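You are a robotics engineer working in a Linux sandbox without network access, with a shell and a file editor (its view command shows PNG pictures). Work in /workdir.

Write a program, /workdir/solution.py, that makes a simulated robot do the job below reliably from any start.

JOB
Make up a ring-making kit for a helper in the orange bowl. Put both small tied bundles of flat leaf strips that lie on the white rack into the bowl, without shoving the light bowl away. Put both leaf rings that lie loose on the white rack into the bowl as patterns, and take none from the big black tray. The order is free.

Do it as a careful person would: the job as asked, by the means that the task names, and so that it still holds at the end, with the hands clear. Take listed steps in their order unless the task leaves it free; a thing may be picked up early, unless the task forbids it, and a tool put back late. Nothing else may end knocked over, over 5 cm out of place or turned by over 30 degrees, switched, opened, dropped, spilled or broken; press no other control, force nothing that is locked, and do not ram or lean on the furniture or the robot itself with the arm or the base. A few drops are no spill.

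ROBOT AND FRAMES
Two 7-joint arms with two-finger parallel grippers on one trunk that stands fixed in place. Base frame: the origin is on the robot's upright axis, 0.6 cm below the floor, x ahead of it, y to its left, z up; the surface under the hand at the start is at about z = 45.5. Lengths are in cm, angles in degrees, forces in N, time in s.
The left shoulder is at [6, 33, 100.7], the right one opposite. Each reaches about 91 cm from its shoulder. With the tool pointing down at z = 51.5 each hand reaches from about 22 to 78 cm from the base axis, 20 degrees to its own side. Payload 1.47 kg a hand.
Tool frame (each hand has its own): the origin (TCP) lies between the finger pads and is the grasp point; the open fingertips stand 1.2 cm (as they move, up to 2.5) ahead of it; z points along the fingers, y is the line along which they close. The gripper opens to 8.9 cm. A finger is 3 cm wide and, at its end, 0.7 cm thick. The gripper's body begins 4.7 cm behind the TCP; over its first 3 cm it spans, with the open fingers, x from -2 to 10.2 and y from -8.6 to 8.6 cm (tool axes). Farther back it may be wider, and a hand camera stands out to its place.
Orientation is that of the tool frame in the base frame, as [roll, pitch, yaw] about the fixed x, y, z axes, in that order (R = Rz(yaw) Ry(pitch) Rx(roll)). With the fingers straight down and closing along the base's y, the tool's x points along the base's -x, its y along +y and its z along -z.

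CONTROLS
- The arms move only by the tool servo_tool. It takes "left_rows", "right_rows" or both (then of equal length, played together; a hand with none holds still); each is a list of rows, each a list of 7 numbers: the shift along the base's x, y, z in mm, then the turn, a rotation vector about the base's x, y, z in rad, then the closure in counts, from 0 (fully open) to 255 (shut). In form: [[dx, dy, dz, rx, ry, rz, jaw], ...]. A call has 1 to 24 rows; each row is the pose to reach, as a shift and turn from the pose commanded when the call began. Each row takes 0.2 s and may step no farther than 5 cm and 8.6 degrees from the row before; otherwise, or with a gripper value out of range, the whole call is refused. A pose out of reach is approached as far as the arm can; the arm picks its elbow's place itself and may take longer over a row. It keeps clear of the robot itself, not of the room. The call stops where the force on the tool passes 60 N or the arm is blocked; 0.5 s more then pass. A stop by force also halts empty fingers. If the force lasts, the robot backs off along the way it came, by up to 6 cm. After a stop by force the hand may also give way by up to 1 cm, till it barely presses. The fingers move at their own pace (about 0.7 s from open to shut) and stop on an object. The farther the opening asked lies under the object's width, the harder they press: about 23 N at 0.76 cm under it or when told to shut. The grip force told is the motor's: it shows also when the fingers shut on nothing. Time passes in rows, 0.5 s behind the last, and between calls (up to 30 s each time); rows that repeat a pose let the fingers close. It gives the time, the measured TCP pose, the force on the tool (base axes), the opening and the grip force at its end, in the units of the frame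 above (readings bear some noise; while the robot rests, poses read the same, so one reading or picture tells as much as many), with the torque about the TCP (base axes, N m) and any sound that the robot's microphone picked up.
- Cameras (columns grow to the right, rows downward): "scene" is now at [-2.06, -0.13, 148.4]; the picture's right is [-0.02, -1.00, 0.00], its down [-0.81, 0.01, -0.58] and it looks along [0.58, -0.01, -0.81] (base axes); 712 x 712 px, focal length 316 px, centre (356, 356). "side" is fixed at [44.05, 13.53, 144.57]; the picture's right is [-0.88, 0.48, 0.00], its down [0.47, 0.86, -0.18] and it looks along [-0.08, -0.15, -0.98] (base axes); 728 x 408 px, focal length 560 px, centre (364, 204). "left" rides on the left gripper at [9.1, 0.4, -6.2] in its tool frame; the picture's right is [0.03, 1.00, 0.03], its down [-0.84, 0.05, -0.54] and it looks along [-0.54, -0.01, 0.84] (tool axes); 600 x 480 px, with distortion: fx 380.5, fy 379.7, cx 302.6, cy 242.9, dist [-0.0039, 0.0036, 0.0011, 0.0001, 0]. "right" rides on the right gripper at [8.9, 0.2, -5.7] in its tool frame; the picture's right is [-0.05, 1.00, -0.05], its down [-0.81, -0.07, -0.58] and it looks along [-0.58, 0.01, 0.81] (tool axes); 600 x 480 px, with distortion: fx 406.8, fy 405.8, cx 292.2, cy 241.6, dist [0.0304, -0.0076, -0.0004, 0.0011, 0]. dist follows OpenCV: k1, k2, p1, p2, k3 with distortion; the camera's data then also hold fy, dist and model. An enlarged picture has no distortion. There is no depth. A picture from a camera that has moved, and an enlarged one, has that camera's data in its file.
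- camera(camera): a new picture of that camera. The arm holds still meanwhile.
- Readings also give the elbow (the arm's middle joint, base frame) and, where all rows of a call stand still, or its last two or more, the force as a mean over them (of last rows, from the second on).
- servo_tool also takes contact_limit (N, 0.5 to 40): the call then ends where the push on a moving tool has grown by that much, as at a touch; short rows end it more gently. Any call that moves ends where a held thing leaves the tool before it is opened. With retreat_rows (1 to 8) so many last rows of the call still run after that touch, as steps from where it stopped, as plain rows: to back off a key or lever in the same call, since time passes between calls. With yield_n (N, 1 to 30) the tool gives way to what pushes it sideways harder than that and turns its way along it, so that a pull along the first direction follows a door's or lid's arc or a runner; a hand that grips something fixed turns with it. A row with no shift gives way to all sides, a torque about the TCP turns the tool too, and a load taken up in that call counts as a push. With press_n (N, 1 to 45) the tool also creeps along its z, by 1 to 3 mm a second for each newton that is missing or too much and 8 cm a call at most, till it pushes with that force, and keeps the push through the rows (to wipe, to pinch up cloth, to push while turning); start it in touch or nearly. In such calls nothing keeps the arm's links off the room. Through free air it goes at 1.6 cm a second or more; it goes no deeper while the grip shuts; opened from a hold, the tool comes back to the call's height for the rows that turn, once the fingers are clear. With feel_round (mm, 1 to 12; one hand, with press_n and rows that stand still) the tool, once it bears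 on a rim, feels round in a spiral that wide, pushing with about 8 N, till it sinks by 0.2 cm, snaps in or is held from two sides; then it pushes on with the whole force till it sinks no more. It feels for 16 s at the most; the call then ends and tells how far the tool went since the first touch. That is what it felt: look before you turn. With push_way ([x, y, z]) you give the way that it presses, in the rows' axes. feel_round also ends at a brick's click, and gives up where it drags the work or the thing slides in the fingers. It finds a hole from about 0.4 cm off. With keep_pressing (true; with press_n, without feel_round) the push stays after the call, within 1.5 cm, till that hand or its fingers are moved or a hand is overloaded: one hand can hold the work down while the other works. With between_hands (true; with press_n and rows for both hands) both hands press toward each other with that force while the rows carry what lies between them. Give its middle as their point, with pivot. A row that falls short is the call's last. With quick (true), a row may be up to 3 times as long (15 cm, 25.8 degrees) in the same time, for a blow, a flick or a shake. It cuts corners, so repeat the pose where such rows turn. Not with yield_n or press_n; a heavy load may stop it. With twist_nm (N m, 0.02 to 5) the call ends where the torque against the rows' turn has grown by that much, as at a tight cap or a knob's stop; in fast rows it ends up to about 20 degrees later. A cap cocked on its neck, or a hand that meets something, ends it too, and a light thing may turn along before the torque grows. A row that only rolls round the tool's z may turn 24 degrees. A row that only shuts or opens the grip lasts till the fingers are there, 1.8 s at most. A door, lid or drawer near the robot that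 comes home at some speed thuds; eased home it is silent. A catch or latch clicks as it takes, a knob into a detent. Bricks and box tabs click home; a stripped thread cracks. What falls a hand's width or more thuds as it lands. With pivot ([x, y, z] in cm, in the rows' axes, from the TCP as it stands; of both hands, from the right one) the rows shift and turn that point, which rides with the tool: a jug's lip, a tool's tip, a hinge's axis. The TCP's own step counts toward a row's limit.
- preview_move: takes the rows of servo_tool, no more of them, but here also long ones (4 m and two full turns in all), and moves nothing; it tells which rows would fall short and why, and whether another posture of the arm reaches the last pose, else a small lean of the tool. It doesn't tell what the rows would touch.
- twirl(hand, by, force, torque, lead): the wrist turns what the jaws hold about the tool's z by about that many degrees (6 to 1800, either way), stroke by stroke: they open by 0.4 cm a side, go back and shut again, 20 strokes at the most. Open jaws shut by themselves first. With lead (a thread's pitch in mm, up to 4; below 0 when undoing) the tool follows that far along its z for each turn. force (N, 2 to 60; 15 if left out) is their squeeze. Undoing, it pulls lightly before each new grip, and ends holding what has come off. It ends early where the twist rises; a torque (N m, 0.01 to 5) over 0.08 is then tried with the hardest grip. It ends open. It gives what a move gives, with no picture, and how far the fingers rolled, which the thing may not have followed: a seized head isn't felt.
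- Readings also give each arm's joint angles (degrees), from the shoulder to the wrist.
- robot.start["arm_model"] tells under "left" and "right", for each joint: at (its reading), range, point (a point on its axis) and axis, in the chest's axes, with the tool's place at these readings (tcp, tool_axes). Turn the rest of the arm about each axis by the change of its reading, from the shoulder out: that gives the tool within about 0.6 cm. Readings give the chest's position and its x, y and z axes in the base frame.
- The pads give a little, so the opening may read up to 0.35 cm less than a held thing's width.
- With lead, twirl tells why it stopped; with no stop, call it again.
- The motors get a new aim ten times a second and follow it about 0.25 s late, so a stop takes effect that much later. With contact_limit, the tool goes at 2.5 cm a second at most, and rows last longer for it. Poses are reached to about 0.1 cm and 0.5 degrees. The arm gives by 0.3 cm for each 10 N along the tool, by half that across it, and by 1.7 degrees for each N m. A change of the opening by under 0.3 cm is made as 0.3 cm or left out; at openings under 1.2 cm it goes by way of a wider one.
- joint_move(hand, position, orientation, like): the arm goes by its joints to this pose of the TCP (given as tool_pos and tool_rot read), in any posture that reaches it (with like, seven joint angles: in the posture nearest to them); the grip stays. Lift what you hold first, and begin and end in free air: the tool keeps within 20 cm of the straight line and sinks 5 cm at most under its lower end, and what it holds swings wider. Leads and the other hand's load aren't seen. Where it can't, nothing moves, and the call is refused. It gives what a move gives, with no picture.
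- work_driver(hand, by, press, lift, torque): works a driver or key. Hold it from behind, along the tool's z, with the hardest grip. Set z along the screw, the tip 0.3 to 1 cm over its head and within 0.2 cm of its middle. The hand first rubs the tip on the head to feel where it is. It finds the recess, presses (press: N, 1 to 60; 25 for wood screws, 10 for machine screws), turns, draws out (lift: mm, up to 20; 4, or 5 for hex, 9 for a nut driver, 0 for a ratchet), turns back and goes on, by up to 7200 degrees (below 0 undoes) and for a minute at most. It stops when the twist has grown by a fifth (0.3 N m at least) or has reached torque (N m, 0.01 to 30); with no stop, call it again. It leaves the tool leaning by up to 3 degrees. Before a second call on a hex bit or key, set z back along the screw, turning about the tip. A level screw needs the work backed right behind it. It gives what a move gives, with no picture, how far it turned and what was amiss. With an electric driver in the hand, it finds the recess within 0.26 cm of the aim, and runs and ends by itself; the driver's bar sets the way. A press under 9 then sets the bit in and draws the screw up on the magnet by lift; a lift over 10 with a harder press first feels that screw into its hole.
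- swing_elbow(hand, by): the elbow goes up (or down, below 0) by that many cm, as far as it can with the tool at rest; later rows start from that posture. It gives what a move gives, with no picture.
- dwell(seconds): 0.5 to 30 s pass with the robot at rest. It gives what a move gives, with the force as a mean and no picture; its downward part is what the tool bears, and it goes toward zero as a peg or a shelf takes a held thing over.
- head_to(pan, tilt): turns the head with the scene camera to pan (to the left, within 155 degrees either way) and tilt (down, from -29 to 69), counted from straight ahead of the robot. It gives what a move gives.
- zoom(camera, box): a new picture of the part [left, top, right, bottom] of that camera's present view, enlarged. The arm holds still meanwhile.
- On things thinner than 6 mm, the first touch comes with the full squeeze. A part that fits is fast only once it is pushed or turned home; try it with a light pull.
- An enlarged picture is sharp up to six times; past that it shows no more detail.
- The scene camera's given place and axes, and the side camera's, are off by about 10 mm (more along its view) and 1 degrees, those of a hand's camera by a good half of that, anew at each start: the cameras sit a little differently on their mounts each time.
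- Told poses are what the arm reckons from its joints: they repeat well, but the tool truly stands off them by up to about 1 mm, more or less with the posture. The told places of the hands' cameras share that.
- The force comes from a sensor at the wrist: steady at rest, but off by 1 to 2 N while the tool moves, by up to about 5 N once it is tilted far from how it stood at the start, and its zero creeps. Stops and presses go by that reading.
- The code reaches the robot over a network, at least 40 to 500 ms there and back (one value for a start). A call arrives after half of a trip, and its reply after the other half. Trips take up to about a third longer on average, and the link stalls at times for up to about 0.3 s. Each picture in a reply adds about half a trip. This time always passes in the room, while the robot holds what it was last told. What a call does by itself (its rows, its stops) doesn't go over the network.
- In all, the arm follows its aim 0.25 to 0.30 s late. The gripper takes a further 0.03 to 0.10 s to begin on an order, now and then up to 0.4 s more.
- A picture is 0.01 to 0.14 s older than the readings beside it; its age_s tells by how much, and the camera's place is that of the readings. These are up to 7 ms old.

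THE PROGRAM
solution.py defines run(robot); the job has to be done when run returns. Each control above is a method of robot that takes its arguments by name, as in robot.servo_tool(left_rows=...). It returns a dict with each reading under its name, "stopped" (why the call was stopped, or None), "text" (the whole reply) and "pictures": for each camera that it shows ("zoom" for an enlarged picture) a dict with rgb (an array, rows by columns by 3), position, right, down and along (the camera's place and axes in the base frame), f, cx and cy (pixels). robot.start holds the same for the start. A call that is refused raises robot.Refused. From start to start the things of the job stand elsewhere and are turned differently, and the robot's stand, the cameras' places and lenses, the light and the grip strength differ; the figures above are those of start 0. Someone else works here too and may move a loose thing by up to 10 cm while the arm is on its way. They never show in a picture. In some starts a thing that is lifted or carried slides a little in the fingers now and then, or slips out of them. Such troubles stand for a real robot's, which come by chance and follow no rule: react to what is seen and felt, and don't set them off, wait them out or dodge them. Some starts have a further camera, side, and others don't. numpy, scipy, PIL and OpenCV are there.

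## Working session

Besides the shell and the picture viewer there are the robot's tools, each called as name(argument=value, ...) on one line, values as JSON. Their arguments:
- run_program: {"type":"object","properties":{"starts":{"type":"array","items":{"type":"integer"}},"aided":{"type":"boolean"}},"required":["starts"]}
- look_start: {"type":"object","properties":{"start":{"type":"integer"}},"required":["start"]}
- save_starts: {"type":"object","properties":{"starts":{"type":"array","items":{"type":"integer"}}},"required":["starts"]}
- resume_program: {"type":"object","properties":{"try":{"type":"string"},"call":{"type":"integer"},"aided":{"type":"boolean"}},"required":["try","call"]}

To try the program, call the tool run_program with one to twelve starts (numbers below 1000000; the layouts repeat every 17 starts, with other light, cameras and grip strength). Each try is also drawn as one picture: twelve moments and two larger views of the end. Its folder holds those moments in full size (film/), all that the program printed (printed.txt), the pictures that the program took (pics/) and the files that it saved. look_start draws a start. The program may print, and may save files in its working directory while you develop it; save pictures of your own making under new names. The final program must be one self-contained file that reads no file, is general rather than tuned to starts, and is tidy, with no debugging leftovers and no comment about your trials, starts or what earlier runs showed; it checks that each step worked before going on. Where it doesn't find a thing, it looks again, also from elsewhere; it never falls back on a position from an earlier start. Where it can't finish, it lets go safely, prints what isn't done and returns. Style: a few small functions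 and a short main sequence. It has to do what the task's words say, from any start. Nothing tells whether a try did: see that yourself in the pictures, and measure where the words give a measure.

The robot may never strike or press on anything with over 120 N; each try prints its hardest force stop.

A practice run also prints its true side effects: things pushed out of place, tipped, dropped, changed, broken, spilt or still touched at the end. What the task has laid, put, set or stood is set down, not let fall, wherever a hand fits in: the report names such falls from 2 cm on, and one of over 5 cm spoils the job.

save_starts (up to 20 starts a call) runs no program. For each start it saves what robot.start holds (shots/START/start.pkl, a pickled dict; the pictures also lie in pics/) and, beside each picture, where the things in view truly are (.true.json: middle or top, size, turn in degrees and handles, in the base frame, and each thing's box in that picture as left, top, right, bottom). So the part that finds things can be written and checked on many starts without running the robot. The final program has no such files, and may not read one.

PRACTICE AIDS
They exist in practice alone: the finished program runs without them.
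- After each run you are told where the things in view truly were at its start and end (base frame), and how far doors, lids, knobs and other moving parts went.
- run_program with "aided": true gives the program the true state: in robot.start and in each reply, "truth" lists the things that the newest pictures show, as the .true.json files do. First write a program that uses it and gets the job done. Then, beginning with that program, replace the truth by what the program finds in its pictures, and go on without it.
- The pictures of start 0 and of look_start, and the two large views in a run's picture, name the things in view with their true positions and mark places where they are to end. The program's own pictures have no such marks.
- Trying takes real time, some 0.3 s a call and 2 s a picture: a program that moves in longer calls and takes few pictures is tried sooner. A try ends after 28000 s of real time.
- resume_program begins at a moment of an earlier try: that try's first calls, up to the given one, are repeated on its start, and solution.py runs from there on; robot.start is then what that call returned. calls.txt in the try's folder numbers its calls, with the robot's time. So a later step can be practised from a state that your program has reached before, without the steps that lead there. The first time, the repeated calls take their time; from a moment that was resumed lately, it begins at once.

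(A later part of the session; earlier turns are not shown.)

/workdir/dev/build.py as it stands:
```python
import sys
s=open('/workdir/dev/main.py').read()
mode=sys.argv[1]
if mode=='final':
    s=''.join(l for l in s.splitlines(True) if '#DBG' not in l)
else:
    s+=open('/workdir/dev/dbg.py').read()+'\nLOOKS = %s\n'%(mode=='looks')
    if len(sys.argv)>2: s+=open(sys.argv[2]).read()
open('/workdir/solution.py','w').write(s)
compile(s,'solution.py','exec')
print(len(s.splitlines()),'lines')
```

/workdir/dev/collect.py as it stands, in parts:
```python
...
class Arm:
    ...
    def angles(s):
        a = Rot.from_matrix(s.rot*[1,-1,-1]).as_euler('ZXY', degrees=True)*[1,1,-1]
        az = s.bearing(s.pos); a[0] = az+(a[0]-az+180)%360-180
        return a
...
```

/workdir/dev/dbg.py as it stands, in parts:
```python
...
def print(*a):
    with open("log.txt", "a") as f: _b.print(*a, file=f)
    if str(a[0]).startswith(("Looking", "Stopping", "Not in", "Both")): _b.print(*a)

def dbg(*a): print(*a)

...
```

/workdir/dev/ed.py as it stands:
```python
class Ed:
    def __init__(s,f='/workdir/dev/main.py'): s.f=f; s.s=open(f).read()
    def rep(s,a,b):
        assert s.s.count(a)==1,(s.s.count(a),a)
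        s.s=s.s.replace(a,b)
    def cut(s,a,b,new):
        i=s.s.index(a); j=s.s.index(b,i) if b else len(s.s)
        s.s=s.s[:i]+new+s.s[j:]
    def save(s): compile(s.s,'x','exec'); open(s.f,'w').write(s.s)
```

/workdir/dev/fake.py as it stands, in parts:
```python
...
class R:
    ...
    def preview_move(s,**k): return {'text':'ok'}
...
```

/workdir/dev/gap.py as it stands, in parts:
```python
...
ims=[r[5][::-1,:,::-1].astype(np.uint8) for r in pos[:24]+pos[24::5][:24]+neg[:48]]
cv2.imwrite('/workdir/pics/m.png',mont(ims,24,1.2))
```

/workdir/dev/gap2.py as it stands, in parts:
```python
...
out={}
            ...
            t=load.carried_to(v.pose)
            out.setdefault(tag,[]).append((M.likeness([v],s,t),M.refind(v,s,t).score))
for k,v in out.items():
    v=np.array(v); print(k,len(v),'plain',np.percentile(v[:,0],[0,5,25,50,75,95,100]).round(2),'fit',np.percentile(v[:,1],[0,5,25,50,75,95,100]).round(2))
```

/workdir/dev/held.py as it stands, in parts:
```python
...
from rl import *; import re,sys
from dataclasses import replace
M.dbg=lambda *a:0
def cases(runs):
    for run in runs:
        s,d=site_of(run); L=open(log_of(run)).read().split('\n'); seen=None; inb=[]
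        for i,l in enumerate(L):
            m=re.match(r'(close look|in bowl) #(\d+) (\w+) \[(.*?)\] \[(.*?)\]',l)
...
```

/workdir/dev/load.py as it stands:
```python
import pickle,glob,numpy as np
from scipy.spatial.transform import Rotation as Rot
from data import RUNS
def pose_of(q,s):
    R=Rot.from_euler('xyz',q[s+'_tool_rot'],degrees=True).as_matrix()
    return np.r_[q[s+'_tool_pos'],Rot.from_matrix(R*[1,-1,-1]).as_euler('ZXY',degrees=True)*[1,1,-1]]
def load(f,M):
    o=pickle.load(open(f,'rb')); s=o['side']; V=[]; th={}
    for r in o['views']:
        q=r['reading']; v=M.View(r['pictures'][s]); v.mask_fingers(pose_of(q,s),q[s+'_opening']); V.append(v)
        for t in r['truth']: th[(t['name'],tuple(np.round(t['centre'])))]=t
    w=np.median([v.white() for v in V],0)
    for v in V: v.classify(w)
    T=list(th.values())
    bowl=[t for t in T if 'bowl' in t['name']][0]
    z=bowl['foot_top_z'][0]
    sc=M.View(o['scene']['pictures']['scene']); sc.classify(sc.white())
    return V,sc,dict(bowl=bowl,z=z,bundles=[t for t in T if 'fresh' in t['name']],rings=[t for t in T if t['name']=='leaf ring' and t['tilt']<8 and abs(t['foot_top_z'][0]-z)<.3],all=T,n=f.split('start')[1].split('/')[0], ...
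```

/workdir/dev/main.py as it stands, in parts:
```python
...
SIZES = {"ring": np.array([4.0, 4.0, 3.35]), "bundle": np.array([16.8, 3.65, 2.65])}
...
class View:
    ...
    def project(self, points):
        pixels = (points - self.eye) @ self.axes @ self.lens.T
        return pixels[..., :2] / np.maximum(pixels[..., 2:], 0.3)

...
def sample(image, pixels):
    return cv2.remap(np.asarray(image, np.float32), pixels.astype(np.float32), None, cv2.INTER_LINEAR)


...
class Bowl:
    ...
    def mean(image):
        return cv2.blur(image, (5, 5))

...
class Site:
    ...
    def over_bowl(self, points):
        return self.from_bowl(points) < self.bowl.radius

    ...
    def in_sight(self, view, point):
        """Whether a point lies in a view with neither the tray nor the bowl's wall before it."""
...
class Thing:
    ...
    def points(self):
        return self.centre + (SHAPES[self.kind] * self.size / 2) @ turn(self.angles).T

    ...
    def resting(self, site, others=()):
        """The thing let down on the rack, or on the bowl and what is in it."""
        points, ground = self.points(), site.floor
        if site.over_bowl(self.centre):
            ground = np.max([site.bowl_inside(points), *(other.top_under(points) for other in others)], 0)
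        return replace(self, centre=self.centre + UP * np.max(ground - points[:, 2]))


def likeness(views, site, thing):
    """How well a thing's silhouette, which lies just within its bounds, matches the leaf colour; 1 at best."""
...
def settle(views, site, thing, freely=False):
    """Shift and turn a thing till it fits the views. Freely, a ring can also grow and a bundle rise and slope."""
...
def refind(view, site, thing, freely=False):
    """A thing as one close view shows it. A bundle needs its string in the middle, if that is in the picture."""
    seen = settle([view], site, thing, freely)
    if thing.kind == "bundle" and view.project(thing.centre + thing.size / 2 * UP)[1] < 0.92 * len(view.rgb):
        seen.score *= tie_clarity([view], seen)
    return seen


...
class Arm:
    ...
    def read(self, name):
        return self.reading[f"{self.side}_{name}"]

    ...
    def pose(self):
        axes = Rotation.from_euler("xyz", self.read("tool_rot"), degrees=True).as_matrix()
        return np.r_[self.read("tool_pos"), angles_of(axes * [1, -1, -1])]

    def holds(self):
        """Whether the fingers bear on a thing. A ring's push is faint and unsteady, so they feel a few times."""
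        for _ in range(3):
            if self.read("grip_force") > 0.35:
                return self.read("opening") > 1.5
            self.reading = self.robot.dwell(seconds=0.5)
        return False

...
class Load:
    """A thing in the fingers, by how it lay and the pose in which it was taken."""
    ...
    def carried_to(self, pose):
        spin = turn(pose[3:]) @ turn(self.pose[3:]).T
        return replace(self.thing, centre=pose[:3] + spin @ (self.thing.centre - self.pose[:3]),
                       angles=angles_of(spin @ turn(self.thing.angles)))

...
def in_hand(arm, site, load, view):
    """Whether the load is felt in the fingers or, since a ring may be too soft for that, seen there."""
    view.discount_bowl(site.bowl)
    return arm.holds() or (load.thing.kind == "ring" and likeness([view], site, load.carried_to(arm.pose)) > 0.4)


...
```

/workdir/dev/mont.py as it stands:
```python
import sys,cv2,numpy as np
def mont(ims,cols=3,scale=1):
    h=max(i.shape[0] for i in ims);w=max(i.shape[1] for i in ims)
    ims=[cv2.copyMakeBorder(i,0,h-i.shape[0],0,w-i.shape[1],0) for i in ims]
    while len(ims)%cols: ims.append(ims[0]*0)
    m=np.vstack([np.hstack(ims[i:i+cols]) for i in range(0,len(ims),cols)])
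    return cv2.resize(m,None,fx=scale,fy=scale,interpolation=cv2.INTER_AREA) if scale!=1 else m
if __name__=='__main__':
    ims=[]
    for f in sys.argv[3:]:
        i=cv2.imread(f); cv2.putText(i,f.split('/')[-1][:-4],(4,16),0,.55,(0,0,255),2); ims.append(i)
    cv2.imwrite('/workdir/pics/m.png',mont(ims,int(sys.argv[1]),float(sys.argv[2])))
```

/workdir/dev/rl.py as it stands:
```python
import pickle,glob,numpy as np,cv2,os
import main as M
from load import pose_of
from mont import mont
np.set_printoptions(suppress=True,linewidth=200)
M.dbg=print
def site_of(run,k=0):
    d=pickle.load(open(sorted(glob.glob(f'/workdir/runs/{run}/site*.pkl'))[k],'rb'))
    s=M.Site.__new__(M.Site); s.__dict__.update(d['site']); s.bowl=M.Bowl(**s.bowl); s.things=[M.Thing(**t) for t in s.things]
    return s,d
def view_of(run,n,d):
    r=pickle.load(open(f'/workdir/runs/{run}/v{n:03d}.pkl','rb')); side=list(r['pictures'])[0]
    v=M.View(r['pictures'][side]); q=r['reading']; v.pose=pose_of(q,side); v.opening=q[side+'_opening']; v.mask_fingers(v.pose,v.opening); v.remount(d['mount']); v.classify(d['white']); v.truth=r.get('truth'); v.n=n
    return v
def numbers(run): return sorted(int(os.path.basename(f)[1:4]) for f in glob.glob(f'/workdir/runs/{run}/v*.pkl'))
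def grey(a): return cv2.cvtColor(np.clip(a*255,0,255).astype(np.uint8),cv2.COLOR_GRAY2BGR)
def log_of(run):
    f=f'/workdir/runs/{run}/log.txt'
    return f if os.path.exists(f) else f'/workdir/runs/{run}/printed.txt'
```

```bash
cd /workdir && cp dev/final_v1.py solution.py && cp dev/main.py dev/main_v6.py && cd dev && python3 ringgrips.py 037 && python3 slides.py 037 && python3 falls.py 037; cd ..; grep -v "^preview\|^bowl now\|open 8.8\|weak\|^support\|   bundle" runs/037_start41/log.txt | sed -E 's/err [0-9.]+ \[[^]]*\] F/F/; s/; the commanded.*//; s/  +/ /g' | awk '/^in bowl/{f=1} f' | cut -c1-150 | grep -v "open [45]\.[0-9]* 0.[0-2] *$" | head -70
```

```text
start106 true [3.8, 3.6] est 3.68 open 3.25 rel  57 roll -6 - F first 0.0 min 0.0 mean 2.9
start106 true [3.8, 3.6] est 3.7 open 3.31 rel 121 roll 0 - F first 0.1 min 0.1 mean 1.9
start108 true [3.8, 3.5] est 3.59 open 3.31 rel  62 roll -3 - F first 0.0 min 0.0 mean 0.4
start108 true [3.7, 3.6] est 3.59 open 3.2 rel  84 roll 0 - F first 0.0 min 0.0 mean 1.2
start110 true [3.7, 3.5] est 3.58 open 3.32 rel 150 roll 3 - F first 0.2 min 0.2 mean 0.5
start110 true [3.7, 3.6] est 3.59 open 3.29 rel 140 roll -3 - F first 0.0 min 0.0 mean 1.2
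start19 true [4.1, 3.9] est 3.99 open 3.67 rel  50 roll -6 - F first 0.1 min 0.1 mean 1.1
start19 true [4.1, 3.9] est 3.99 open 3.53 rel  61 roll 0 - F first 0.0 min 0.0 mean 1.0
start26 true [4.1, 3.9] est 3.91 open 3.63 rel  48 roll -6 - F first 0.2 min 0.2 mean 2.4
start26 true [4.1, 3.9] est 3.92 open 3.63 rel  42 roll 0 - F first 0.2 min 0.2 mean 2.4
start41 true [4.1, 3.8] est 3.88 open 3.64 rel 143 roll 3 - F first 0.0 min 0.0 mean 3.4
start42 true [3.7, 3.5] est 3.56 open 3.31 rel 151 roll 3 - F first 0.1 min 0.1 mean 2.0
start42 true [3.7, 3.6] est 3.58 open 3.31 rel 143 roll -3 - F first 0.0 min 0.0 mean 2.7
start43 true [4.1, 3.9] est 3.9 open 3.55 rel 140 roll 3 - F first 0.0 min 0.0 mean 2.1
start43 true [4.1, 3.9] est 3.92 open 3.67 rel 128 roll 0 - F first 0.2 min 0.2 mean 1.3
tart106 | r -0.0,0.1 -0.1,0.0 -0.0,0.0 | r -0.1,0.0 0.0,0.1 0.0,0.0 | b -0.1,0.3,3 -0.2,0.5,-6 -0.1,0.6,-6 | b 0.1,-0.0,-0 0.1,0.4,0 0.0,0.4,0
tart108 | r 0.0,0.1 -0.0,0.1 -0.1,0.1 | r -0.0,0.1 0.1,0.0 0.1,0.0 | b -0.0,-0.1,3 -0.0,-0.1,0 0.0,-0.1,0 | b 0.2,-0.1,9 0.1,-0.1,2 0.2,-0.1,3
tart110 | r 0.1,-0.1 0.1,-0.0 0.1,-0.0 | r -0.0,-0.0 0.0,-0.1 0.1,-0.0 | b 0.1,-0.0,-0 0.1,0.0,-0 0.1,-0.0,0 | b -0.0,-0.0,1 0.0,-0.1,-0 -0.0,-0.1,0
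start19 0.1,0.1 0.1,0.1 | r -0.1,0.0 -0.1,0.1 -0.0,0.1 | b -0.1,0.0,-0 -0.0,0.0,0 -0.0,0.0,-0 | b -0.0,0.1,1 0.1,0.1,-0 0.1,0.1,-0
start26 | r -0.1,0.0 -0.0,-0.0 -0.0,-0.0 | r -0.0,-0.0 -0.0,0.0 0.0,0.1 | b -0.0,0.0,-0 -0.1,0.0,0 -0.1,0.1,0 | b -0.0,0.2,-0 -0.0,0.1,3 -0.0,0.1,3
start41 | r -0.1,-0.0 -0.1,-0.0 -0.1,-0.0 2.4,1.8
start42 | r 0.1,-0.1 0.2,-0.1 0.2,-0.0 | r 0.0,-0.0 0.1,-0.0 0.1,0.0 | b -0.0,-0.0,1 -0.1,-0.0,0 -0.1,-0.1,1 | b 0.1,-0.1,-0 0.1,-0.0,1 0.0,-0.0,1
start43 | r -0.0,0.1 -0.2,0.6 -0.3,0.6 | r 0.1,-0.0 0.1,-0.0 0.0,0.0 | b -0.0,0.1,-0 -0.1,0.2,1 -0.1,0.1,1 | b 0.1,0.2,1 -0.0,0.6,5 -0.0,1.0,3
start106 r 0.8 | r 0.8 | n 0.3 (bowl tilt 6, 0.2 cm, -2 deg) | n 0.6
start108 r 0.5 | r 0.6 | n 0.9 (bowl tilt 0, 0.1 cm, 0 deg) | n 1.2 (bowl tilt 0, 0.1 cm, 0 deg)
start110 r 0.9 | r 0.8 | n 0.6 (bowl tilt 0, 0.2 cm, 1 deg) | n 0.8 (bowl tilt 0, 0.1 cm, 0 deg)
start19 r 0.6 | r 0.5 | n 0.8 | n 1.0
start26 r 0.8 | r 0.7 | n 0.9 | n 1.4
start41 r 0.9 | r 0.0
start42 r 1.0 | r 0.8 | n 0.8 (bowl tilt 0, 0.1 cm, 0 deg) | n 0.9
start43 r 0.1 (bowl tilt 0, 0.1 cm, -1 deg) | r 1.0 | n 0.9 | n 0.4
in bowl #70 ring [35.54 20.36 45.21] [268. 0. 0.] score 0.92 err [-0.06 -0.14 0.31] yaw -161.0 tilt 0
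plan [ 53.6 1.1 46. 240.9 0. 12. ] cost 0.3 strain 0.0 twist 85.0
grip clearance [1.53 3.17 3.53 3.98] opening 5.14 shift 0.0
close look #74 ring [53.38 0.76 44.06] [-17. 0. 0.] score 0.75 err [ 0.08 -0.04 -0.24] yaw -85.0 tilt 0
close look #77 ring [53.39 0.86 44.06] [-2. 0. 0.] score 0.86 err [ 0.09 0.06 -0.24] yaw -85.0 tilt 0
close look #80 ring [53.36 0.84 44.06] [-27. 0. 0.] score 0.89 err [ 0.06 0.04 -0.24] yaw -85.0 tilt 0
 #83 t160 l [ 53.6 1.2 46. -119. 0.2 12. ] F [0.1, -0.1, 0.4] open 3.89 0.1 
 #84 t161 l [ 53.6 1.2 46. -119. 0.2 12. ] F [-0.1, -0.1, 1.3] open 3.38 18.7 
 #85 t163 l [ 54.4 2.8 54.4 -119. 0.2 12. ] F [0.1, 0.0, -0.4] open 3.49 0.0 stopped in row 5 (left hand): the held thing left the tool
 #86 t165 l [ 54.7 3.4 57.4 -118.9 0.2 12.3] F [0.2, 0.1, 0.3] open 3.53 0.0 
 #92 t173 l [ 54.2 2.4 52.4 -119. 0.2 12. ] F [0.3, -0.4, 0.1] open 3.53 0.0 
 #93 t176 l [ 53.6 1.2 46. -119. 0.2 12. ] F [-0.1, -0.5, 0.0] open 3.53 0.0 stopped in row 2 (left hand): the force on the tool changed by as much as
lowered #95 tcp [53.75 1.47 47.41] | ring [55.7, -3.3, 44.5] yaw -99.0 tilt 90 z [41.9, 47.1]
Looking again: stopped in row 5 (left hand): the held thing left the tool
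SITE left floor 42.43 bowl [34.71 22.93 48.33] 9.18 rim [38.1 -5.5 50.2] 271.5 mount [-0.04 -0.26 0.25 0.11 -0.29 -0.35]
 ring [35.56 20.36 45.21] [268. 0. 0.] 0.92 [3.88 3.88 3.25]
 ring [55.86 -3.26 44.35] [-4. 90. 0.] 0.79 [3.95 3.95 3.31]
plan [ 55.7 -1.5 46.8 266.2 6. 36. ] cost 4.85 strain 0.05 twist 59.0
grip clearance [0.72 0.91 1.47 1.46] opening 5.18 shift 0.0
close look #139 ring [55.92 -3.22 44.35] [-6. 90. 0.] score 0.93 err [ 0.12 0.18 -0.15] yaw -99.0 tilt 90
close look #142 ring [55.94 -3.19 44.35] [-6. 90. 0.] score 0.92 err [ 0.14 0.21 -0.15] yaw -99.0 tilt 90
close look #145 ring [55.91 -3.25 44.35] [-7. 90. 0.] score 0.88 err [ 0.11 0.15 -0.15] yaw -99.0 tilt 90
 #148 t267 l [ 55.8 -1.4 46.8 -93.9 5.9 35.9] F [0.3, -0.1, 0.4] open 3.89 0.0 
 #149 t268 l [ 55.8 -1.4 46.8 -93.9 5.9 35.9] F [0.4, -0.2, 0.4] open 3.6 0.0 
 #155 t277 l [ 55.8 -1.4 46.8 -93.9 5.9 35.9] F [0.4, -0.1, 0.4] open 3.82 0.2 
 #156 t278 l [ 55.8 -1.4 46.8 -93.9 5.9 35.9] F [0.4, -0.2, 0.3] open 3.49 0.1 
Looking again: the fingers got no proper hold of the ring
SITE left floor 42.43 bowl [34.72 22.94 48.33] 9.18 rim [38.1 -5.5 50.2] 271.5 mount [-0.04 -0.26 0.25 0.11 -0.29 -0.35]
 ring [35.57 20.36 45.21] [268. 0. 0.] 0.92 [3.88 3.88 3.25]
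 ring [55.82 -3.35 44.36] [82. 90. 0.] 0.87 [3.95 3.95 3.31]
plan [ 55.8 -2.6 48.8 180. 0. 0. ] cost 3.08 strain 0.34 twist 144.0
drag [0. 5. 0.] room [-0.6 0.4 1.4 2.4 3.4 4.4] offset [180. 0.7]
close look #201 ring [55.84 -3.27 44.36] [79. 90. 0.] score 0.93 err [ 0.14 0.13 -0.14] yaw -99.0 tilt 90
 #202 t356 l [ 55.9 -2.7 61.7 -179.8 -0.3 0.1] F [0.3, -0.4, 0.3] open 0.0 18.9 
 #203 t362 l [ 55.8 -2.6 48.8 -180. 0. 0. ] F [0.0, -0.2, 0.6] open 0.0 19.6 
 #204 t364 l [ 55.8 -2.6 48.8 -180. 0. 0. ] F [0.0, -0.4, 1.2] open 0.0 18.9 
 #205 t367 l [ 55.9 2.3 48.7 -180.3 0.1 0. ] F [0.2, -0.5, 0.2] open 0.0 19.0 
Looking again: the ring had to be drawn into the open
 #206 t370 l [ 55.9 2.4 66.4 -180.3 0.1 -0. ] F [0.2, -0.2, 0.4] open 0.0 19.6 
SITE left floor 42.43 bowl [34.7 22.93 48.33] 9.18 rim [38.1 -5.5 50.2] 271.5 mount [-0.04 -0.26 0.25 0.11 -0.29 -0.35]
 ring [35.54 20.36 45.21] [268. 0. 0.] 0.92 [3.88 3.88 3.25]
 ring [55.88 -1.89 44.35] [-5. 90. 0.] 0.83 [3.94 3.94 3.3 ]
plan [ 56. -1. 46.4 264.7 0. 24. ] cost 1.19 strain 0.0 twist 61.0
grip clearance [1.4 2.2 3.01 4.02] opening 5.19 shift 0.0
close look #243 ring [55.83 -1.85 44.35] [-5. 90. 0.] score 0.92 err [ 0.03 0.05 -0.05] yaw -97.0 tilt 90
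close look #246 ring [55.76 -2.05 44.35] [-5. 90. 0.] score 0.94 err [-0.04 -0.15 -0.05] yaw -97.0 tilt 90
close look #249 ring [55.73 -2.01 44.35] [-6. 90. 0.] score 0.93 err [-0.07 -0.11 -0.05] yaw -97.0 tilt 90
 #252 t446 l [ 55.8 -1.1 46.4 -95.6 -0.4 23.6] F [0.3, -0.7, 0.5] open 3.89 0.1 
 #253 t448 l [ 55.8 -1.1 46.4 -95.6 -0.4 23.6] F [0.4, -0.8, 0.6] open 3.6 0.1 
 #259 t457 l [ 55.8 -1.1 46.4 -95.6 -0.4 23.6] F [0.5, -0.8, 0.5] open 3.82 0.1 
 #260 t458 l [ 55.8 -1.1 46.4 -95.6 -0.4 23.6] F [0.3, -0.8, 0.5] open 3.49 0.0 
Looking again: the fingers got no proper hold of the ring
SITE left floor 42.43 bowl [34.72 22.93 48.33] 9.18 rim [38.1 -5.5 50.2] 271.5 mount [-0.04 -0.26 0.25 0.11 -0.29 -0.35]
 ring [35.56 20.36 45.21] [268. 0. 0.] 0.92 [3.88 3.88 3.25]
 ring [55.88 -1.97 44.36] [-4. 90. 0.] 0.81 [3.96 3.96 3.31]
plan [ 55.6 -1.1 46.8 265.6 9. 18. ] cost 1.62 strain 0.1 twist 60.0
grip clearance [1.44 2.09 2.73 3.54] opening 5.16 shift 0.0
close look #305 ring [55.92 -2. 44.36] [-10. 90. 0.] score 0.94 err [ 0.12 -0.1 -0.04] yaw -96.0 tilt 90
close look #308 ring [55.89 -2.07 44.36] [-8. 90. 0.] score 0.93 err [ 0.09 -0.17 -0.04] yaw -96.0 tilt 90
close look #311 ring [55.95 -2.1 44.36] [-6. 90. 0.] score 0.86 err [ 0.15 -0.2 -0.04] yaw -96.0 tilt 90
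 #314 t549 l [ 55.7 -1.3 46.8 -94.4 9. 18. ] F [0.1, -0.5, 0.2] open 3.89 0.1 
 #315 t550 l [ 55.7 -1.3 46.8 -94.4 9. 18. ] F [0.1, -0.4, 0.3] open 3.6 0.0 
 #321 t559 l [ 55.7 -1.3 46.8 -94.4 9. 18. ] F [0.0, -0.5, 0.2] open 3.74 0.0 
 #322 t561 l [ 55.7 -1.3 46.8 -94.4 9. 18. ] F [0.1, -0.5, 0.2] open 3.49 0.0 
Stopping: the fingers got no proper hold of the ring
Not in the bowl: ring, bundle, bundle.
```

```bash
cd /workdir/dev && python3 - <<'EOF'
from rl import *
run='037_start41'; s,d=site_of(run); N=numbers(run); print(N)
ims=[]
def crop(n,p,r):
    v=view_of(run,n,d); c=v.project(np.array(p)); k=r*v.lens[0,0]/np.linalg.norm(v.eye-p)
    im=cv2.warpAffine(v.rgb[...,::-1],np.c_[np.eye(2)*100/k,100-c*100/k],(200,200),flags=cv2.INTER_CUBIC)
    im=(255*(im/255.)**0.7).astype(np.uint8); cv2.putText(im,str(n),(3,15),0,.5,(0,0,255),1); return im
ims+=[crop(80,[53.4,.8,44.2],4)]
n=[k for k in N if 86<k<92][0]; v=view_of(run,n,d); ims.append(crop(n,v.pose[:3]-[0,0,1.5],4))
for n in [k for k in N if 100<k<137][2:]+[139,142,145,201]: ims.append(crop(n,[55.8,-3.3,44.4],4))
for n in (243,246,249,305,308,311): ims.append(crop(n,[55.8,-1.9,44.4],4))
cv2.imwrite('/workdir/pics/m.png',mont(ims,7,1))
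EOF
for s in 106 108 19; do grep -A12 "^close look.*ring" ../runs/037_start$s/log.txt | grep "open 3\.[0-7]" | sed -E 's/.*open /o/; s/stopped.*left the tool.*/L/' | tr '\n' '|'; echo; done
```

```text
[3, 6, 9, 12, 15, 18, 21, 24, 27, 30, 33, 36, 40, 43, 46, 53, 57, 61, 67, 70, 74, 77, 80, 88, 95, 105, 108, 111, 114, 117, 120, 123, 126, 129, 132, 135, 139, 142, 145, 167, 170, 173, 176, 179, 182, 185, 188, 191, 194, 197, 201, 209, 212, 215, 218, 221, 224, 227, 230, 233, 236, 239, 243, 246, 249, 271, 274, 277, 280, 283, 286, 289, 292, 295, 298, 301, 305, 308, 311]
o3.68 0.0 |o3.25 3.8 |o3.25 3.0 |o3.25 3.4 |o3.68 0.1 |o3.31 2.1 |o3.31 2.8 |o3.31 2.3 |
o3.59 0.0 |o3.35 0.4 |o3.31 0.9 |o3.31 0.6 |o3.55 0.4 |o3.2 1.5 |o3.2 1.1 |o3.2 1.5 |
o3.67 0.9 L|o3.67 1.4 |o3.67 1.6 |o3.56 1.7 |o3.53 1.5 |o3.53 1.0 |
```

View /workdir/pics/m.png

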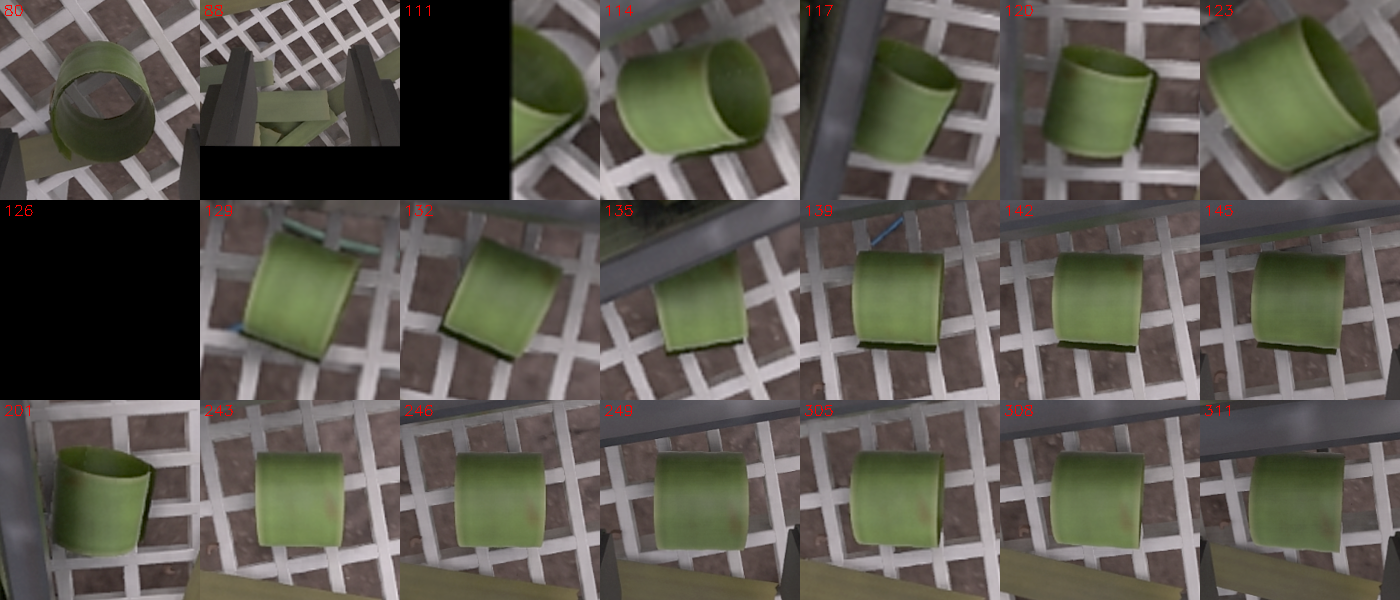

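```bash
cd /workdir/dev && python3 - <<'EOF'
from rl import *
from dataclasses import replace
M.dbg=lambda *a:0
run='037_start41'; s,d=site_of(run); N=numbers(run); s.things=[]
for lo,hi,p in ((100,136,[55.8,-3.3,44.4]),(160,198,[55.8,-3.3,44.4]),(205,240,[55.8,-1.9,44.4]),(265,302,[55.8,-1.9,44.4])):
    V=[view_of(run,n,d) for n in N if lo<n<hi]; V=[v for v in V if s.in_sight(v,np.array(p))]; out=[]
    for h in (-5,25,55,85,115,145):
        t=M.Thing('ring',np.array(p),np.array([h,90,0.]),M.SIZES['ring']*s.bowl.radius/10).resting(s)
        f=M.settle(V,s,t,True); out.append('%d>%d %.3f %.2f'%(h,f.angles[0],f.score,f.size[0]))
    print(len(V),' | '.join(out))
EOF
cat > gap4.py <<'EOF'
exec(open('gap2.py').read().split("for k,v in out")[0].replace("M.refind(v,s,t).score","cover(v,t)").replace("out={}","""out={}
from dataclasses import replace
def cover(v,t):
    px=v.project(replace(t,size=t.size*[.95,.95,.5]).points()[None]); leaf,seen=M.sample(v.layers,px)[0].T
    return np.mean(leaf[seen>.99]>.03) if (seen>.99).any() else 0
"""))
for k,v in out.items():
    v=np.array(v); print(k,len(v),'cover',np.percentile(v[:,1],[0,5,25,50,75,90,95,100]).round(2),'pass like %.2f cover %.2f both %.2f'%((v[:,0]>.4).mean(),(v[:,1]>.85).mean(),((v[:,0]>.4)&(v[:,1]>.85)).mean()))
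EOF
python3 gap4.py 021 022 023 025 037
cd /workdir; cat > solution.py <<'EOF'
def rows(o, z=0): return [[0, 0, z * k, 0, 0, 0, 255 * (1 - o / 8.89)] for k in ((1, 1) if not z else (1, 2, 3, 4, 5, 6))]
def run(robot):
    def show(r): print(r["clock"], r["left_opening"], r["left_grip_force"], r["left_wrist_force"], (r["stopped"] or "")[:60])
    show(robot.start)
    for _ in range(4): show(robot.dwell(seconds=0.5))
    show(robot.servo_tool(left_rows=rows(3.54, 14)))
EOF
```

```text
7 -5>-3 0.872 3.97 | 25>-4 0.872 3.97 | 55>81 0.926 3.92 | 85>81 0.926 3.98 | 115>82 0.926 3.97 | 145>176 0.873 3.96
7 -5>-11 0.779 3.90 | 25>-12 0.778 3.95 | 55>80 0.849 3.92 | 85>81 0.850 3.93 | 115>80 0.850 3.94 | 145>167 0.779 3.95
7 -5>-4 0.909 3.92 | 25>-3 0.909 3.94 | 55>83 0.971 3.95 | 85>83 0.971 3.94 | 115>83 0.971 3.96 | 145>176 0.909 3.93
8 -5>-4 0.887 3.99 | 25>-4 0.887 3.98 | 55>84 0.971 3.95 | 85>84 0.971 3.96 | 115>84 0.971 3.96 | 145>175 0.888 3.97
lifted 41 cover [0.83 0.93 0.96 1.   1.   1.   1.   1.  ] pass like 1.00 cover 0.98 both 0.98
over bowl 42 cover [0.73 0.75 0.87 0.94 1.   1.   1.   1.  ] pass like 1.00 cover 0.79 both 0.79
lowered 43 cover [0.05 0.82 0.91 0.96 1.   1.   1.   1.  ] pass like 0.88 cover 0.88 both 0.79
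empty high 117 cover [0.05 0.12 0.18 0.23 0.35 0.5  0.66 0.75] pass like 0.09 cover 0.00 both 0.00
empty 148 cover [0.   0.   0.13 0.33 0.5  0.6  0.7  0.95] pass like 0.02 cover 0.01 both 0.01
```

resume_program(try="037_start41", call=84)

```text
start 41: the program ran to its end; ended at 169 s after 5 calls; force stops 0; side effects: stray ring is still touched; picture: runs/038_start41/film.png
truly, at the start (base frame, cm): fresh strip bundle middle [37.1, -0.3, 43.9], turned 22.0 degrees; orange bowl middle [34.7, 23.0, 45.6], turned -91.0 degrees; fresh strip bundle middle [35.2, 6.5, 43.9], turned 17.0 degrees; leaf ring middle [53.3, 0.8, 44.3], turned -85.0 degrees; leaf ring middle [65.5, 2.8, 44.4], turned -86.0 degrees; leaf strip middle [59.7, 40.0, 53.3], turned -82.0 degrees; leaf strip middle [63.4, 37.8, 54.1], turned -107.0 degrees; leaf strip middle [63.5, 34.6, 53.8], turned -80.0 degrees; leaf strip middle [63.2, 36.1, 53.6], turned -63.0 degrees; leaf strip middle [60.5, 27.6, 53.6], turned -116.0 degrees; leaf strip middle [57.2, 38.1, 50.9], turned -77.0 degrees; leaf strip middle [57.0, 29.7, 51.0], turned -85.0 degrees; leaf strip middle [63.9, 27.9, 53.9], turned -65.0 degrees; leaf strip middle [64.9, 38.8, 53.5], turned -23.0 degrees; leaf strip middle [68.9, 36.1, 55.1], turned -116.0 degrees; leaf strip middle [66.9, 29.9, 53.7], turned -99.0 degrees
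truly, at the end (base frame, cm): fresh strip bundle middle [37.1, -0.3, 43.9], turned 22.0 degrees; orange bowl middle [34.7, 23.0, 45.6], turned -91.0 degrees; fresh strip bundle middle [35.2, 6.5, 43.9], turned 17.0 degrees; leaf ring middle [53.3, 0.7, 52.7], turned -86.0 degrees; leaf ring middle [35.6, 20.5, 44.9], turned -161.0 degrees; leaf ring middle [54.1, -9.4, 47.5], turned 93.0 degrees; leaf strip middle [60.7, 1.6, 42.7], turned -16.0 degrees; leaf ring middle [47.9, -10.3, 46.6], turned -132.0 degrees; leaf ring middle [47.0, -12.4, 49.7], turned 177.0 degrees; leaf ring middle [60.2, -9.8, 44.6], turned 177.0 degrees; leaf ring middle [50.9, -11.6, 44.6], turned 0.0 degrees; leaf ring middle [55.2, -11.8, 44.6], turned 0.0 degrees; leaf ring middle [43.3, -9.9, 46.8], turned -114.0 degrees; leaf strip middle [65.0, 7.3, 42.7], turned -24.0 degrees; leaf strip middle [61.4, 12.2, 43.3], turned -27.0 degrees; leaf ring middle [50.7, -14.8, 48.1], turned 46.0 degrees
161.4 3.38 18.6 [-0.1, -0.1, 1.3] 
162.8 4.46 0.0 [0.2, -0.5, 0.1] 
164.2 3.6 1.7 [0.3, -0.5, 0.2] 
165.7 3.6 2.1 [0.3, -0.5, 0.3] 
167.1 3.6 2.2 [0.2, -0.5, 0.2] 
169.3 3.6 1.6 [0.2, -0.2, 0.0]
```

```bash
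cd /workdir; cat > solution.py <<'EOF'
def jaw(o): return 255 * (1 - o / 8.89)
def run(robot):
    r = robot.preview_move(right_rows=[[0, 0, 1, 0, 0, 0, jaw(4.9)]]); fast = "right_opening" in r
    print(fast, "right_opening" in robot.camera(camera="right"))
    for k in range(5):
        r = robot.servo_tool(right_rows=[[0, 0, 0.6 * (-1) ** k, 0, 0, 0, jaw(3.26)]]); t = r["clock"]
        out = ["%s %.2f/%.1f" % ("L" if r["stopped"] else "-", r["right_opening"], r["right_grip_force"])]
        for _ in range(12):
            r = robot.camera(camera="right")
            if "right_opening" not in r: break
            out.append("%.2f/%.1f" % (r["right_opening"], r["right_grip_force"]))
        print(*out, "dt %.1f" % (r.get("clock", t) - t))
        robot.servo_tool(right_rows=2 * [[0, 0, 0, 0, 0, 0, jaw(4.9)]]); robot.dwell(seconds=20)
EOF
```

```text
(no output)
```

resume_program(try="024_start106", call=78)

```text
start 106: the program ran to its end; ended at 231 s after 22 calls; force stops 0; side effects: the hand isn't clear of bench bundle; picture: runs/039_start106/film.png
truly, at the start (base frame, cm): fresh strip bundle middle [41.5, -8.6, 41.3], turned -4.0 degrees; orange bowl middle [39.5, 11.3, 43.0], turned -106.0 degrees; fresh strip bundle middle [40.4, -2.3, 41.3], turned -9.0 degrees; leaf ring middle [54.6, -9.1, 41.6], turned -106.0 degrees; leaf ring middle [67.9, -11.8, 41.7], turned -93.0 degrees; leaf ring middle [43.9, -28.7, 48.0], turned 2.0 degrees; leaf ring middle [48.8, -24.0, 46.7], turned 170.0 degrees; leaf strip middle [62.9, 14.1, 48.4], turned -91.0 degrees; leaf strip middle [66.0, 11.8, 50.9], turned -124.0 degrees; leaf ring middle [44.1, -24.2, 45.9], turned 62.0 degrees; leaf ring middle [42.0, -35.1, 48.8], turned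 -164.0 degrees; leaf ring middle [46.8, -26.5, 44.8], turned 19.0 degrees; leaf ring middle [52.0, -26.7, 45.1], turned 39.0 degrees; leaf ring middle [49.0, -35.0, 47.1], turned 166.0 degrees; leaf strip middle [64.0, 22.5, 48.4], turned -84.0 degrees; leaf strip middle [66.6, 23.9, 50.6], turned -89.0 degrees
truly, at the end (base frame, cm): fresh strip bundle middle [41.5, -8.6, 41.3], turned -4.0 degrees; orange bowl middle [39.5, 11.3, 43.0], turned -106.0 degrees; fresh strip bundle middle [40.4, -2.3, 41.3], turned -9.0 degrees; leaf ring middle [54.6, -9.2, 41.5], turned -104.0 degrees; leaf ring middle [38.7, 13.7, 42.2], turned -8.0 degrees; rib offcut middle [59.0, -15.2, 40.1], turned 20.0 degrees; leaf strip middle [57.1, -1.0, 40.4], turned 8.0 degrees; leaf strip middle [63.7, -12.5, 40.1], turned -24.0 degrees; leaf strip middle [58.2, 0.2, 40.2], turned -1.0 degrees; leaf strip middle [59.1, 0.5, 40.8], turned 5.0 degrees; leaf strip middle [65.1, -2.6, 41.0], turned -34.0 degrees; leaf ring middle [55.8, -22.0, 44.6], turned 86.0 degrees; leaf ring middle [49.9, -22.1, 43.8], turned -139.0 degrees; leaf strip middle [68.3, -7.3, 40.1], turned -8.0 degrees; leaf ring middle [45.7, -21.3, 44.0], turned -121.0 degrees; leaf ring middle [56.6, -24.3, 41.8], turned -7.0 degrees
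False False
L 3.36/3.3 dt 0.0
- 3.31/2.8 dt 0.0
- 3.28/2.7 dt 0.0
- 3.31/2.0 dt 0.0
- 3.25/1.9 dt 0.0
```

```bash
cd /workdir; cp dev/final_v1.py solution.py; cd dev; python3 - <<'EOF'
from rl import *; import re
n=0
for run in sorted(os.path.basename(r) for r in glob.glob('/workdir/runs/0*')):
    try: L=open(log_of(run)).read().split('\n')
    except Exception: continue
    kind=None; seq=[]
    def flush():
        global n
        if kind=='ring' and len(seq)>3: n+=1
        if seq and (any('L' in x for x in seq[3:]) or kind=='ring' and any(float(x.split('/')[1].rstrip('L'))>7 and float(x.split('/')[0])>1 for x in seq)): print(run,kind,*seq[:9])
    for l in L:
        m=re.match(r'close look (#\d+ )?(\w+)',l)
        if m: flush(); kind=m[2]; seq=[]
        q=re.search(r'open (\d\S*) (\d\S*)',l)
        if q and kind and float(q[1])<8: seq.append(q[1]+'/'+q[2]+('L' if 'left the tool' in l else ''))
    flush()
print(n,'ring grips')
EOF
```

```text
013_start24 ring 5.08/0.0 3.28/7.3 3.28/7.6 3.28/7.6 3.28/7.5 4.39/0.1 4.39/0.1 4.39/0.0 4.88/0.0
013_start24 ring 4.88/0.1 3.2/7.1 3.2/5.9 3.2/6.3 3.2/6.3 4.36/0.1 4.36/0.0 4.36/0.1 4.61/0.0
013_start27 ring 5.21/0.0 3.31/6.5 3.31/6.9 3.31/7.5 3.31/7.0 4.44/0.0 4.44/0.1 4.44/0.0 4.99/0.1
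014_start27 ring 5.21/0.1 3.31/9.6 3.31/9.6 3.31/9.3 3.31/9.7 3.31/8.9 3.31/9.4 4.44/0.1 4.44/0.0
016_start17 ring 5.4/0.0 3.55/10.3 3.48/8.0 3.43/6.5 3.43/7.0 3.43/6.6 4.68/0.1 4.68/0.2 4.68/0.1
016_start18 ring 5.2/0.1 3.4/8.7 3.4/8.5 3.4/9.0 3.4/8.7 3.4/8.5 4.56/0.0 4.56/0.0 4.56/0.0
016_start18 ring 4.96/0.0 3.4/8.9 3.4/8.8 3.4/8.7 3.4/9.2 3.4/8.8 4.56/0.1 4.56/0.1 4.56/0.0
016_start28 ring 5.01/0.0 3.36/9.4 3.36/9.5 3.19/7.1 3.19/6.8 3.19/6.9 4.37/0.0 4.37/0.0 4.37/0.1
016_start28 ring 4.84/0.0 3.25/8.9 3.25/9.1 3.19/8.5 3.19/7.8 3.19/8.3 4.37/0.1 4.37/0.2 4.37/0.0
016_start29 ring 5.19/0.0 3.4/10.2 3.4/9.5 3.4/9.8 3.4/9.8 3.4/9.9 4.44/0.0 4.44/0.0 4.44/0.1
016_start29 ring 5.0/0.0 3.36/8.5 3.36/9.0 3.36/9.6 3.36/8.7 3.36/9.3 4.52/0.1 4.52/0.0 4.52/0.1
016_start32 ring 5.28/0.0 3.36/8.1 3.36/8.2 3.36/9.0 3.36/8.7 3.36/8.4 4.6/0.0 4.6/0.0 4.6/0.2
016_start32 ring 5.2/0.1 3.4/6.9 3.4/6.8 3.4/7.2 3.4/7.5 3.4/7.2 4.64/0.0 4.64/0.1 4.64/0.1
016_start33 ring 5.08/0.0 3.29/8.4 3.29/8.7 3.29/8.8 3.29/8.7 3.29/8.8 4.44/0.1 4.44/0.0 4.44/0.0
037_start110 ring 4.99/0.1 3.88/0.2 3.6/0.2 3.32/0.8L 3.32/0.6 3.32/0.4 3.32/0.4 3.32/0.5 4.31/0.1
037_start19 ring 5.62/0.0 4.28/0.1 3.96/0.1L 3.67/0.9L 3.67/1.4 3.67/1.6 3.67/1.1 3.67/1.3 4.68/0.0
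037_start41 ring 5.08/0.1 4.21/0.0 3.89/0.1 3.38/18.7 3.49/0.0L 3.53/0.0 3.53/0.0 3.53/0.0 4.61/0.0
037_start43 ring 5.26/0.1 4.21/0.0 3.86/1.8 3.63/3.6L 3.59/2.5 3.59/1.7 3.59/1.6 3.55/1.3 4.56/0.0
037_start43 ring 5.19/0.1 4.21/0.2 3.94/0.3 3.67/2.3L 3.67/1.2 3.67/1.4 3.67/0.8 3.67/1.7 4.64/0.1
93 ring grips
```

```bash
cd /workdir; for s in 108 110; do python3 - $s <<'EOF'
import sys
L=[l.split() for l in open(f'/workdir/runs/024_start{sys.argv[1]}/calls.txt')]
s=''.join(l[3][0] for l in L); i=s.find('sdc'*8,40)
print(sys.argv[1],s[36:i+3].replace('dc','*'),i+1,[(L[k][0],L[k][3][0],round(float(L[k][1])-float(L[k-1][1]),1)) for k in range(i-14,i+1)])
EOF
done; cat > solution.py <<'EOF'
def rows(o): return 2 * [[0, 0, 0, 0, 0, 0, 255 * (1 - o / 8.89)]]
def run(robot):
    for k in range(6):
        out = []
        for o in ([] if k == 0 else [4.18, 3.86]) + [3.54, 0, 0, 0, 5.1]:
            r = robot.servo_tool(left_rows=rows(o)) if o else robot.dwell(seconds=0.5)
            out.append("%.2f/%.1f%s" % (r["left_opening"], r["left_grip_force"], "L" if r["stopped"] else ""))
        print(*out); robot.dwell(seconds=20)
EOF
```

```text
108 ps*s*s*sssddddddss* 57 [('43', 'c', 0.3), ('44', 's', 2.5), ('45', 'd', 1.6), ('46', 'c', 0.2), ('47', 's', 3.3), ('48', 's', 1.4), ('49', 's', 2.1), ('50', 'd', 1.3), ('51', 'd', 1.2), ('52', 'd', 1.3), ('53', 'd', 1.3), ('54', 'd', 1.2), ('55', 'd', 1.3), ('56', 's', 2.0), ('57', 's', 3.4)]
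110 ps*s*s*sssssssssdddss* 60 [('46', 'c', 0.3), ('47', 's', 2.4), ('48', 's', 1.5), ('49', 's', 1.0), ('50', 's', 2.0), ('51', 's', 1.7), ('52', 's', 3.4), ('53', 's', 1.5), ('54', 's', 1.8), ('55', 's', 2.4), ('56', 'd', 1.3), ('57', 'd', 1.3), ('58', 'd', 1.4), ('59', 's', 1.7), ('60', 's', 2.5)]
```

resume_program(try="037_start41", call=83)

```text
start 41: the program ran to its end; ended at 344 s after 46 calls; force stops 0; side effects: the hand isn't clear of stray ring; picture: runs/040_start41/film.png
truly, at the start (base frame, cm): fresh strip bundle middle [37.1, -0.3, 43.9], turned 22.0 degrees; orange bowl middle [34.7, 23.0, 45.6], turned -91.0 degrees; fresh strip bundle middle [35.2, 6.5, 43.9], turned 17.0 degrees; leaf ring middle [53.3, 0.8, 44.3], turned -85.0 degrees; leaf ring middle [65.5, 2.8, 44.4], turned -86.0 degrees; leaf strip middle [59.7, 40.0, 53.3], turned -82.0 degrees; leaf strip middle [63.4, 37.8, 54.1], turned -107.0 degrees; leaf strip middle [63.5, 34.6, 53.8], turned -80.0 degrees; leaf strip middle [63.2, 36.1, 53.6], turned -63.0 degrees; leaf strip middle [60.5, 27.6, 53.6], turned -116.0 degrees; leaf strip middle [57.2, 38.1, 50.9], turned -77.0 degrees; leaf strip middle [57.0, 29.7, 51.0], turned -85.0 degrees; leaf strip middle [63.9, 27.9, 53.9], turned -65.0 degrees; leaf strip middle [64.9, 38.8, 53.5], turned -23.0 degrees; leaf strip middle [68.9, 36.1, 55.1], turned -116.0 degrees; leaf strip middle [66.9, 29.9, 53.7], turned -99.0 degrees
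truly, at the end (base frame, cm): fresh strip bundle middle [37.1, -0.3, 43.9], turned 22.0 degrees; orange bowl middle [34.7, 23.0, 45.6], turned -91.0 degrees; fresh strip bundle middle [35.2, 6.5, 43.9], turned 17.0 degrees; leaf ring middle [53.4, 0.7, 44.3], turned -86.0 degrees; leaf ring middle [35.6, 20.5, 44.9], turned -161.0 degrees; leaf strip middle [60.7, 1.6, 42.7], turned -16.0 degrees; leaf ring middle [54.1, -9.4, 47.5], turned 93.0 degrees; leaf ring middle [47.9, -10.3, 46.6], turned -132.0 degrees; leaf ring middle [60.2, -9.8, 44.6], turned 177.0 degrees; leaf ring middle [50.9, -11.6, 44.6], turned 0.0 degrees; leaf ring middle [55.2, -11.8, 44.6], turned 0.0 degrees; leaf strip middle [65.0, 7.3, 42.7], turned -24.0 degrees; leaf strip middle [53.8, 14.3, 42.8], turned 6.0 degrees; leaf strip middle [61.4, 12.2, 43.3], turned -27.0 degrees; leaf ring middle [43.3, -9.9, 46.8], turned -114.0 degrees; leaf ring middle [59.0, -13.4, 44.7], turned 115.0 degrees
3.71/2.3L 3.64/1.9 3.60/1.4 3.60/1.4 5.08/0.1
4.21/0.0 3.89/0.0 3.60/2.5 3.60/2.1 3.60/1.9 3.60/2.4 5.04/0.0
4.18/0.1 3.85/0.0 3.60/2.2 3.60/2.5 3.60/2.2 3.60/2.1 5.08/0.1
4.18/0.1 3.89/0.1 3.60/2.5 3.60/1.8 3.60/2.0 3.60/2.2 5.08/0.1
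4.18/0.2 3.85/0.0 3.56/2.4 3.56/1.7 3.56/2.2 3.56/2.3 5.11/0.0
4.10/0.0 3.85/0.6 3.56/2.3 3.56/2.3 3.56/1.9 3.56/2.5 5.11/0.1
```

```bash
cd /workdir; cat > solution.py <<'EOF'
def run(robot):
    def show(r): print(r["clock"], r["right_opening"], r["right_grip_force"], r["right_wrist_force"], (r["stopped"] or "")[:60])
    show(robot.start)
    for _ in range(3): show(robot.dwell(seconds=0.5))
    show(robot.servo_tool(right_rows=[[-3 * k, -2 * k, 14 * k, 0, 0, 0, 255 * (1 - 0.89 * 3.59 / 8.89)] for k in range(1, 7)]))
    show(robot.dwell(seconds=0.5))
EOF
```

```text
(no output)
```

resume_program(try="024_start108", call=48)

```text
start 108: the simulator could not run this start; take another
```

resume_program(try="024_start108", call=48)

```text
start 108: the simulator could not run this start; take another
```

```bash
cd /workdir/dev && python3 - <<'EOF'
from ed import Ed
e=Ed()
e.rep('''if thing.kind == "ring" and (thing.centre[2] > site.bowl.top[2] or not site.over_bowl(thing.centre)):''','''if thing.kind == "ring" and not site.over_bowl(thing.centre):''')
e.rep('''    return arm.holds() or (load.thing.kind == "ring" and likeness([view], site, load.carried_to(arm.pose)) > 0.4)
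''','''    wall = replace(load.carried_to(arm.pose), size=load.thing.size * [0.95, 0.95, 0.5]).points()
    leaf, seen = sample(view.layers, view.project(wall[None]))[0].T
    dbg("   in hand", round(float(seen @ (leaf > 0.03) / max(seen.sum(), 1)), 2)) #DBG
    return arm.holds() or (load.thing.kind == "ring" and seen @ (leaf > 0.03) > 0.75 * seen.sum())
''')
e.rep('''        yield settle(views, site, guess, freely=True)
        return
''','''        for spin in (0, 90) if guess.angles[1] else (0,):  # on its side, a ring looks much the same crosswise
            yield settle(views, site, replace(guess, angles=guess.angles + [spin, 0, 0]), freely=True)
        return
''')
e.rep('''# Rings are soft and crush: the openings to try, as shares of the width, and the push in N for sliding a thing.
GRIPS, PRESS = {"ring": (0.91, 0.88), "bundle": (0.5,)}, {"ring": 2, "bundle": 5}
''','''GRIPS = {"ring": (0.91, 0.88), "bundle": (0.5,)}  # the openings to try, as shares of the width; rings crush
HARDEST_GRIP, SLIDING_PUSH = {"ring": 10, "bundle": 60}, {"ring": 2, "bundle": 5}  # in N
''')
e.s=e.s.replace('PRESS[thing.kind]','SLIDING_PUSH[thing.kind]') if hasattr(e,'s') else None
e.rep('''        if arm.holds() and arm.read("opening") < opening - 0.5:
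''','''        if arm.holds() and arm.read("opening") < opening - 0.5 and arm.read("grip_force") < HARDEST_GRIP[thing.kind]:
''')
e.save()
EOF
grep -n "PRESS\b\|SLIDING_PUSH" main.py; python3 - <<'EOF'
from rl import *
from dataclasses import replace
run='037_start41'; s,d=site_of(run); v=view_of(run,88,d)
load=M.Load(M.Thing('ring',np.array([53.36,.84,44.06]),np.zeros(3),np.array([3.88,3.88,3.25])),np.array([53.6,1.2,46,-119,.2,12]))
class A: pose=v.pose; holds=staticmethod(lambda:False)
print(M.in_hand(A,s,load,v))
EOF
cd ..; python3 dev/build.py looks; sed -n 96,104p runs/037_start41/calls.txt | tr '\n' ';'
```

```text
35:HARDEST_GRIP, SLIDING_PUSH = {"ring": 10, "bundle": 60}, {"ring": 2, "bundle": 5}  # in N
1005:    arm.go(*6 * [pose], press_n=SLIDING_PUSH[thing.kind])
1006:    arm.go(arm.pose + np.r_[shift, 0, 0, 0], step=0.5, press_n=SLIDING_PUSH[thing.kind])
   in hand 0.5
False
1241 lines
96 180.4 s servo_tool;97 182.3 s servo_tool;98 184.1 s servo_tool;99 185.5 s dwell;100 187.0 s dwell;101 188.4 s dwell;102 190.3 s servo_tool;103 193.9 s servo_tool;104 195.6 s dwell;
```

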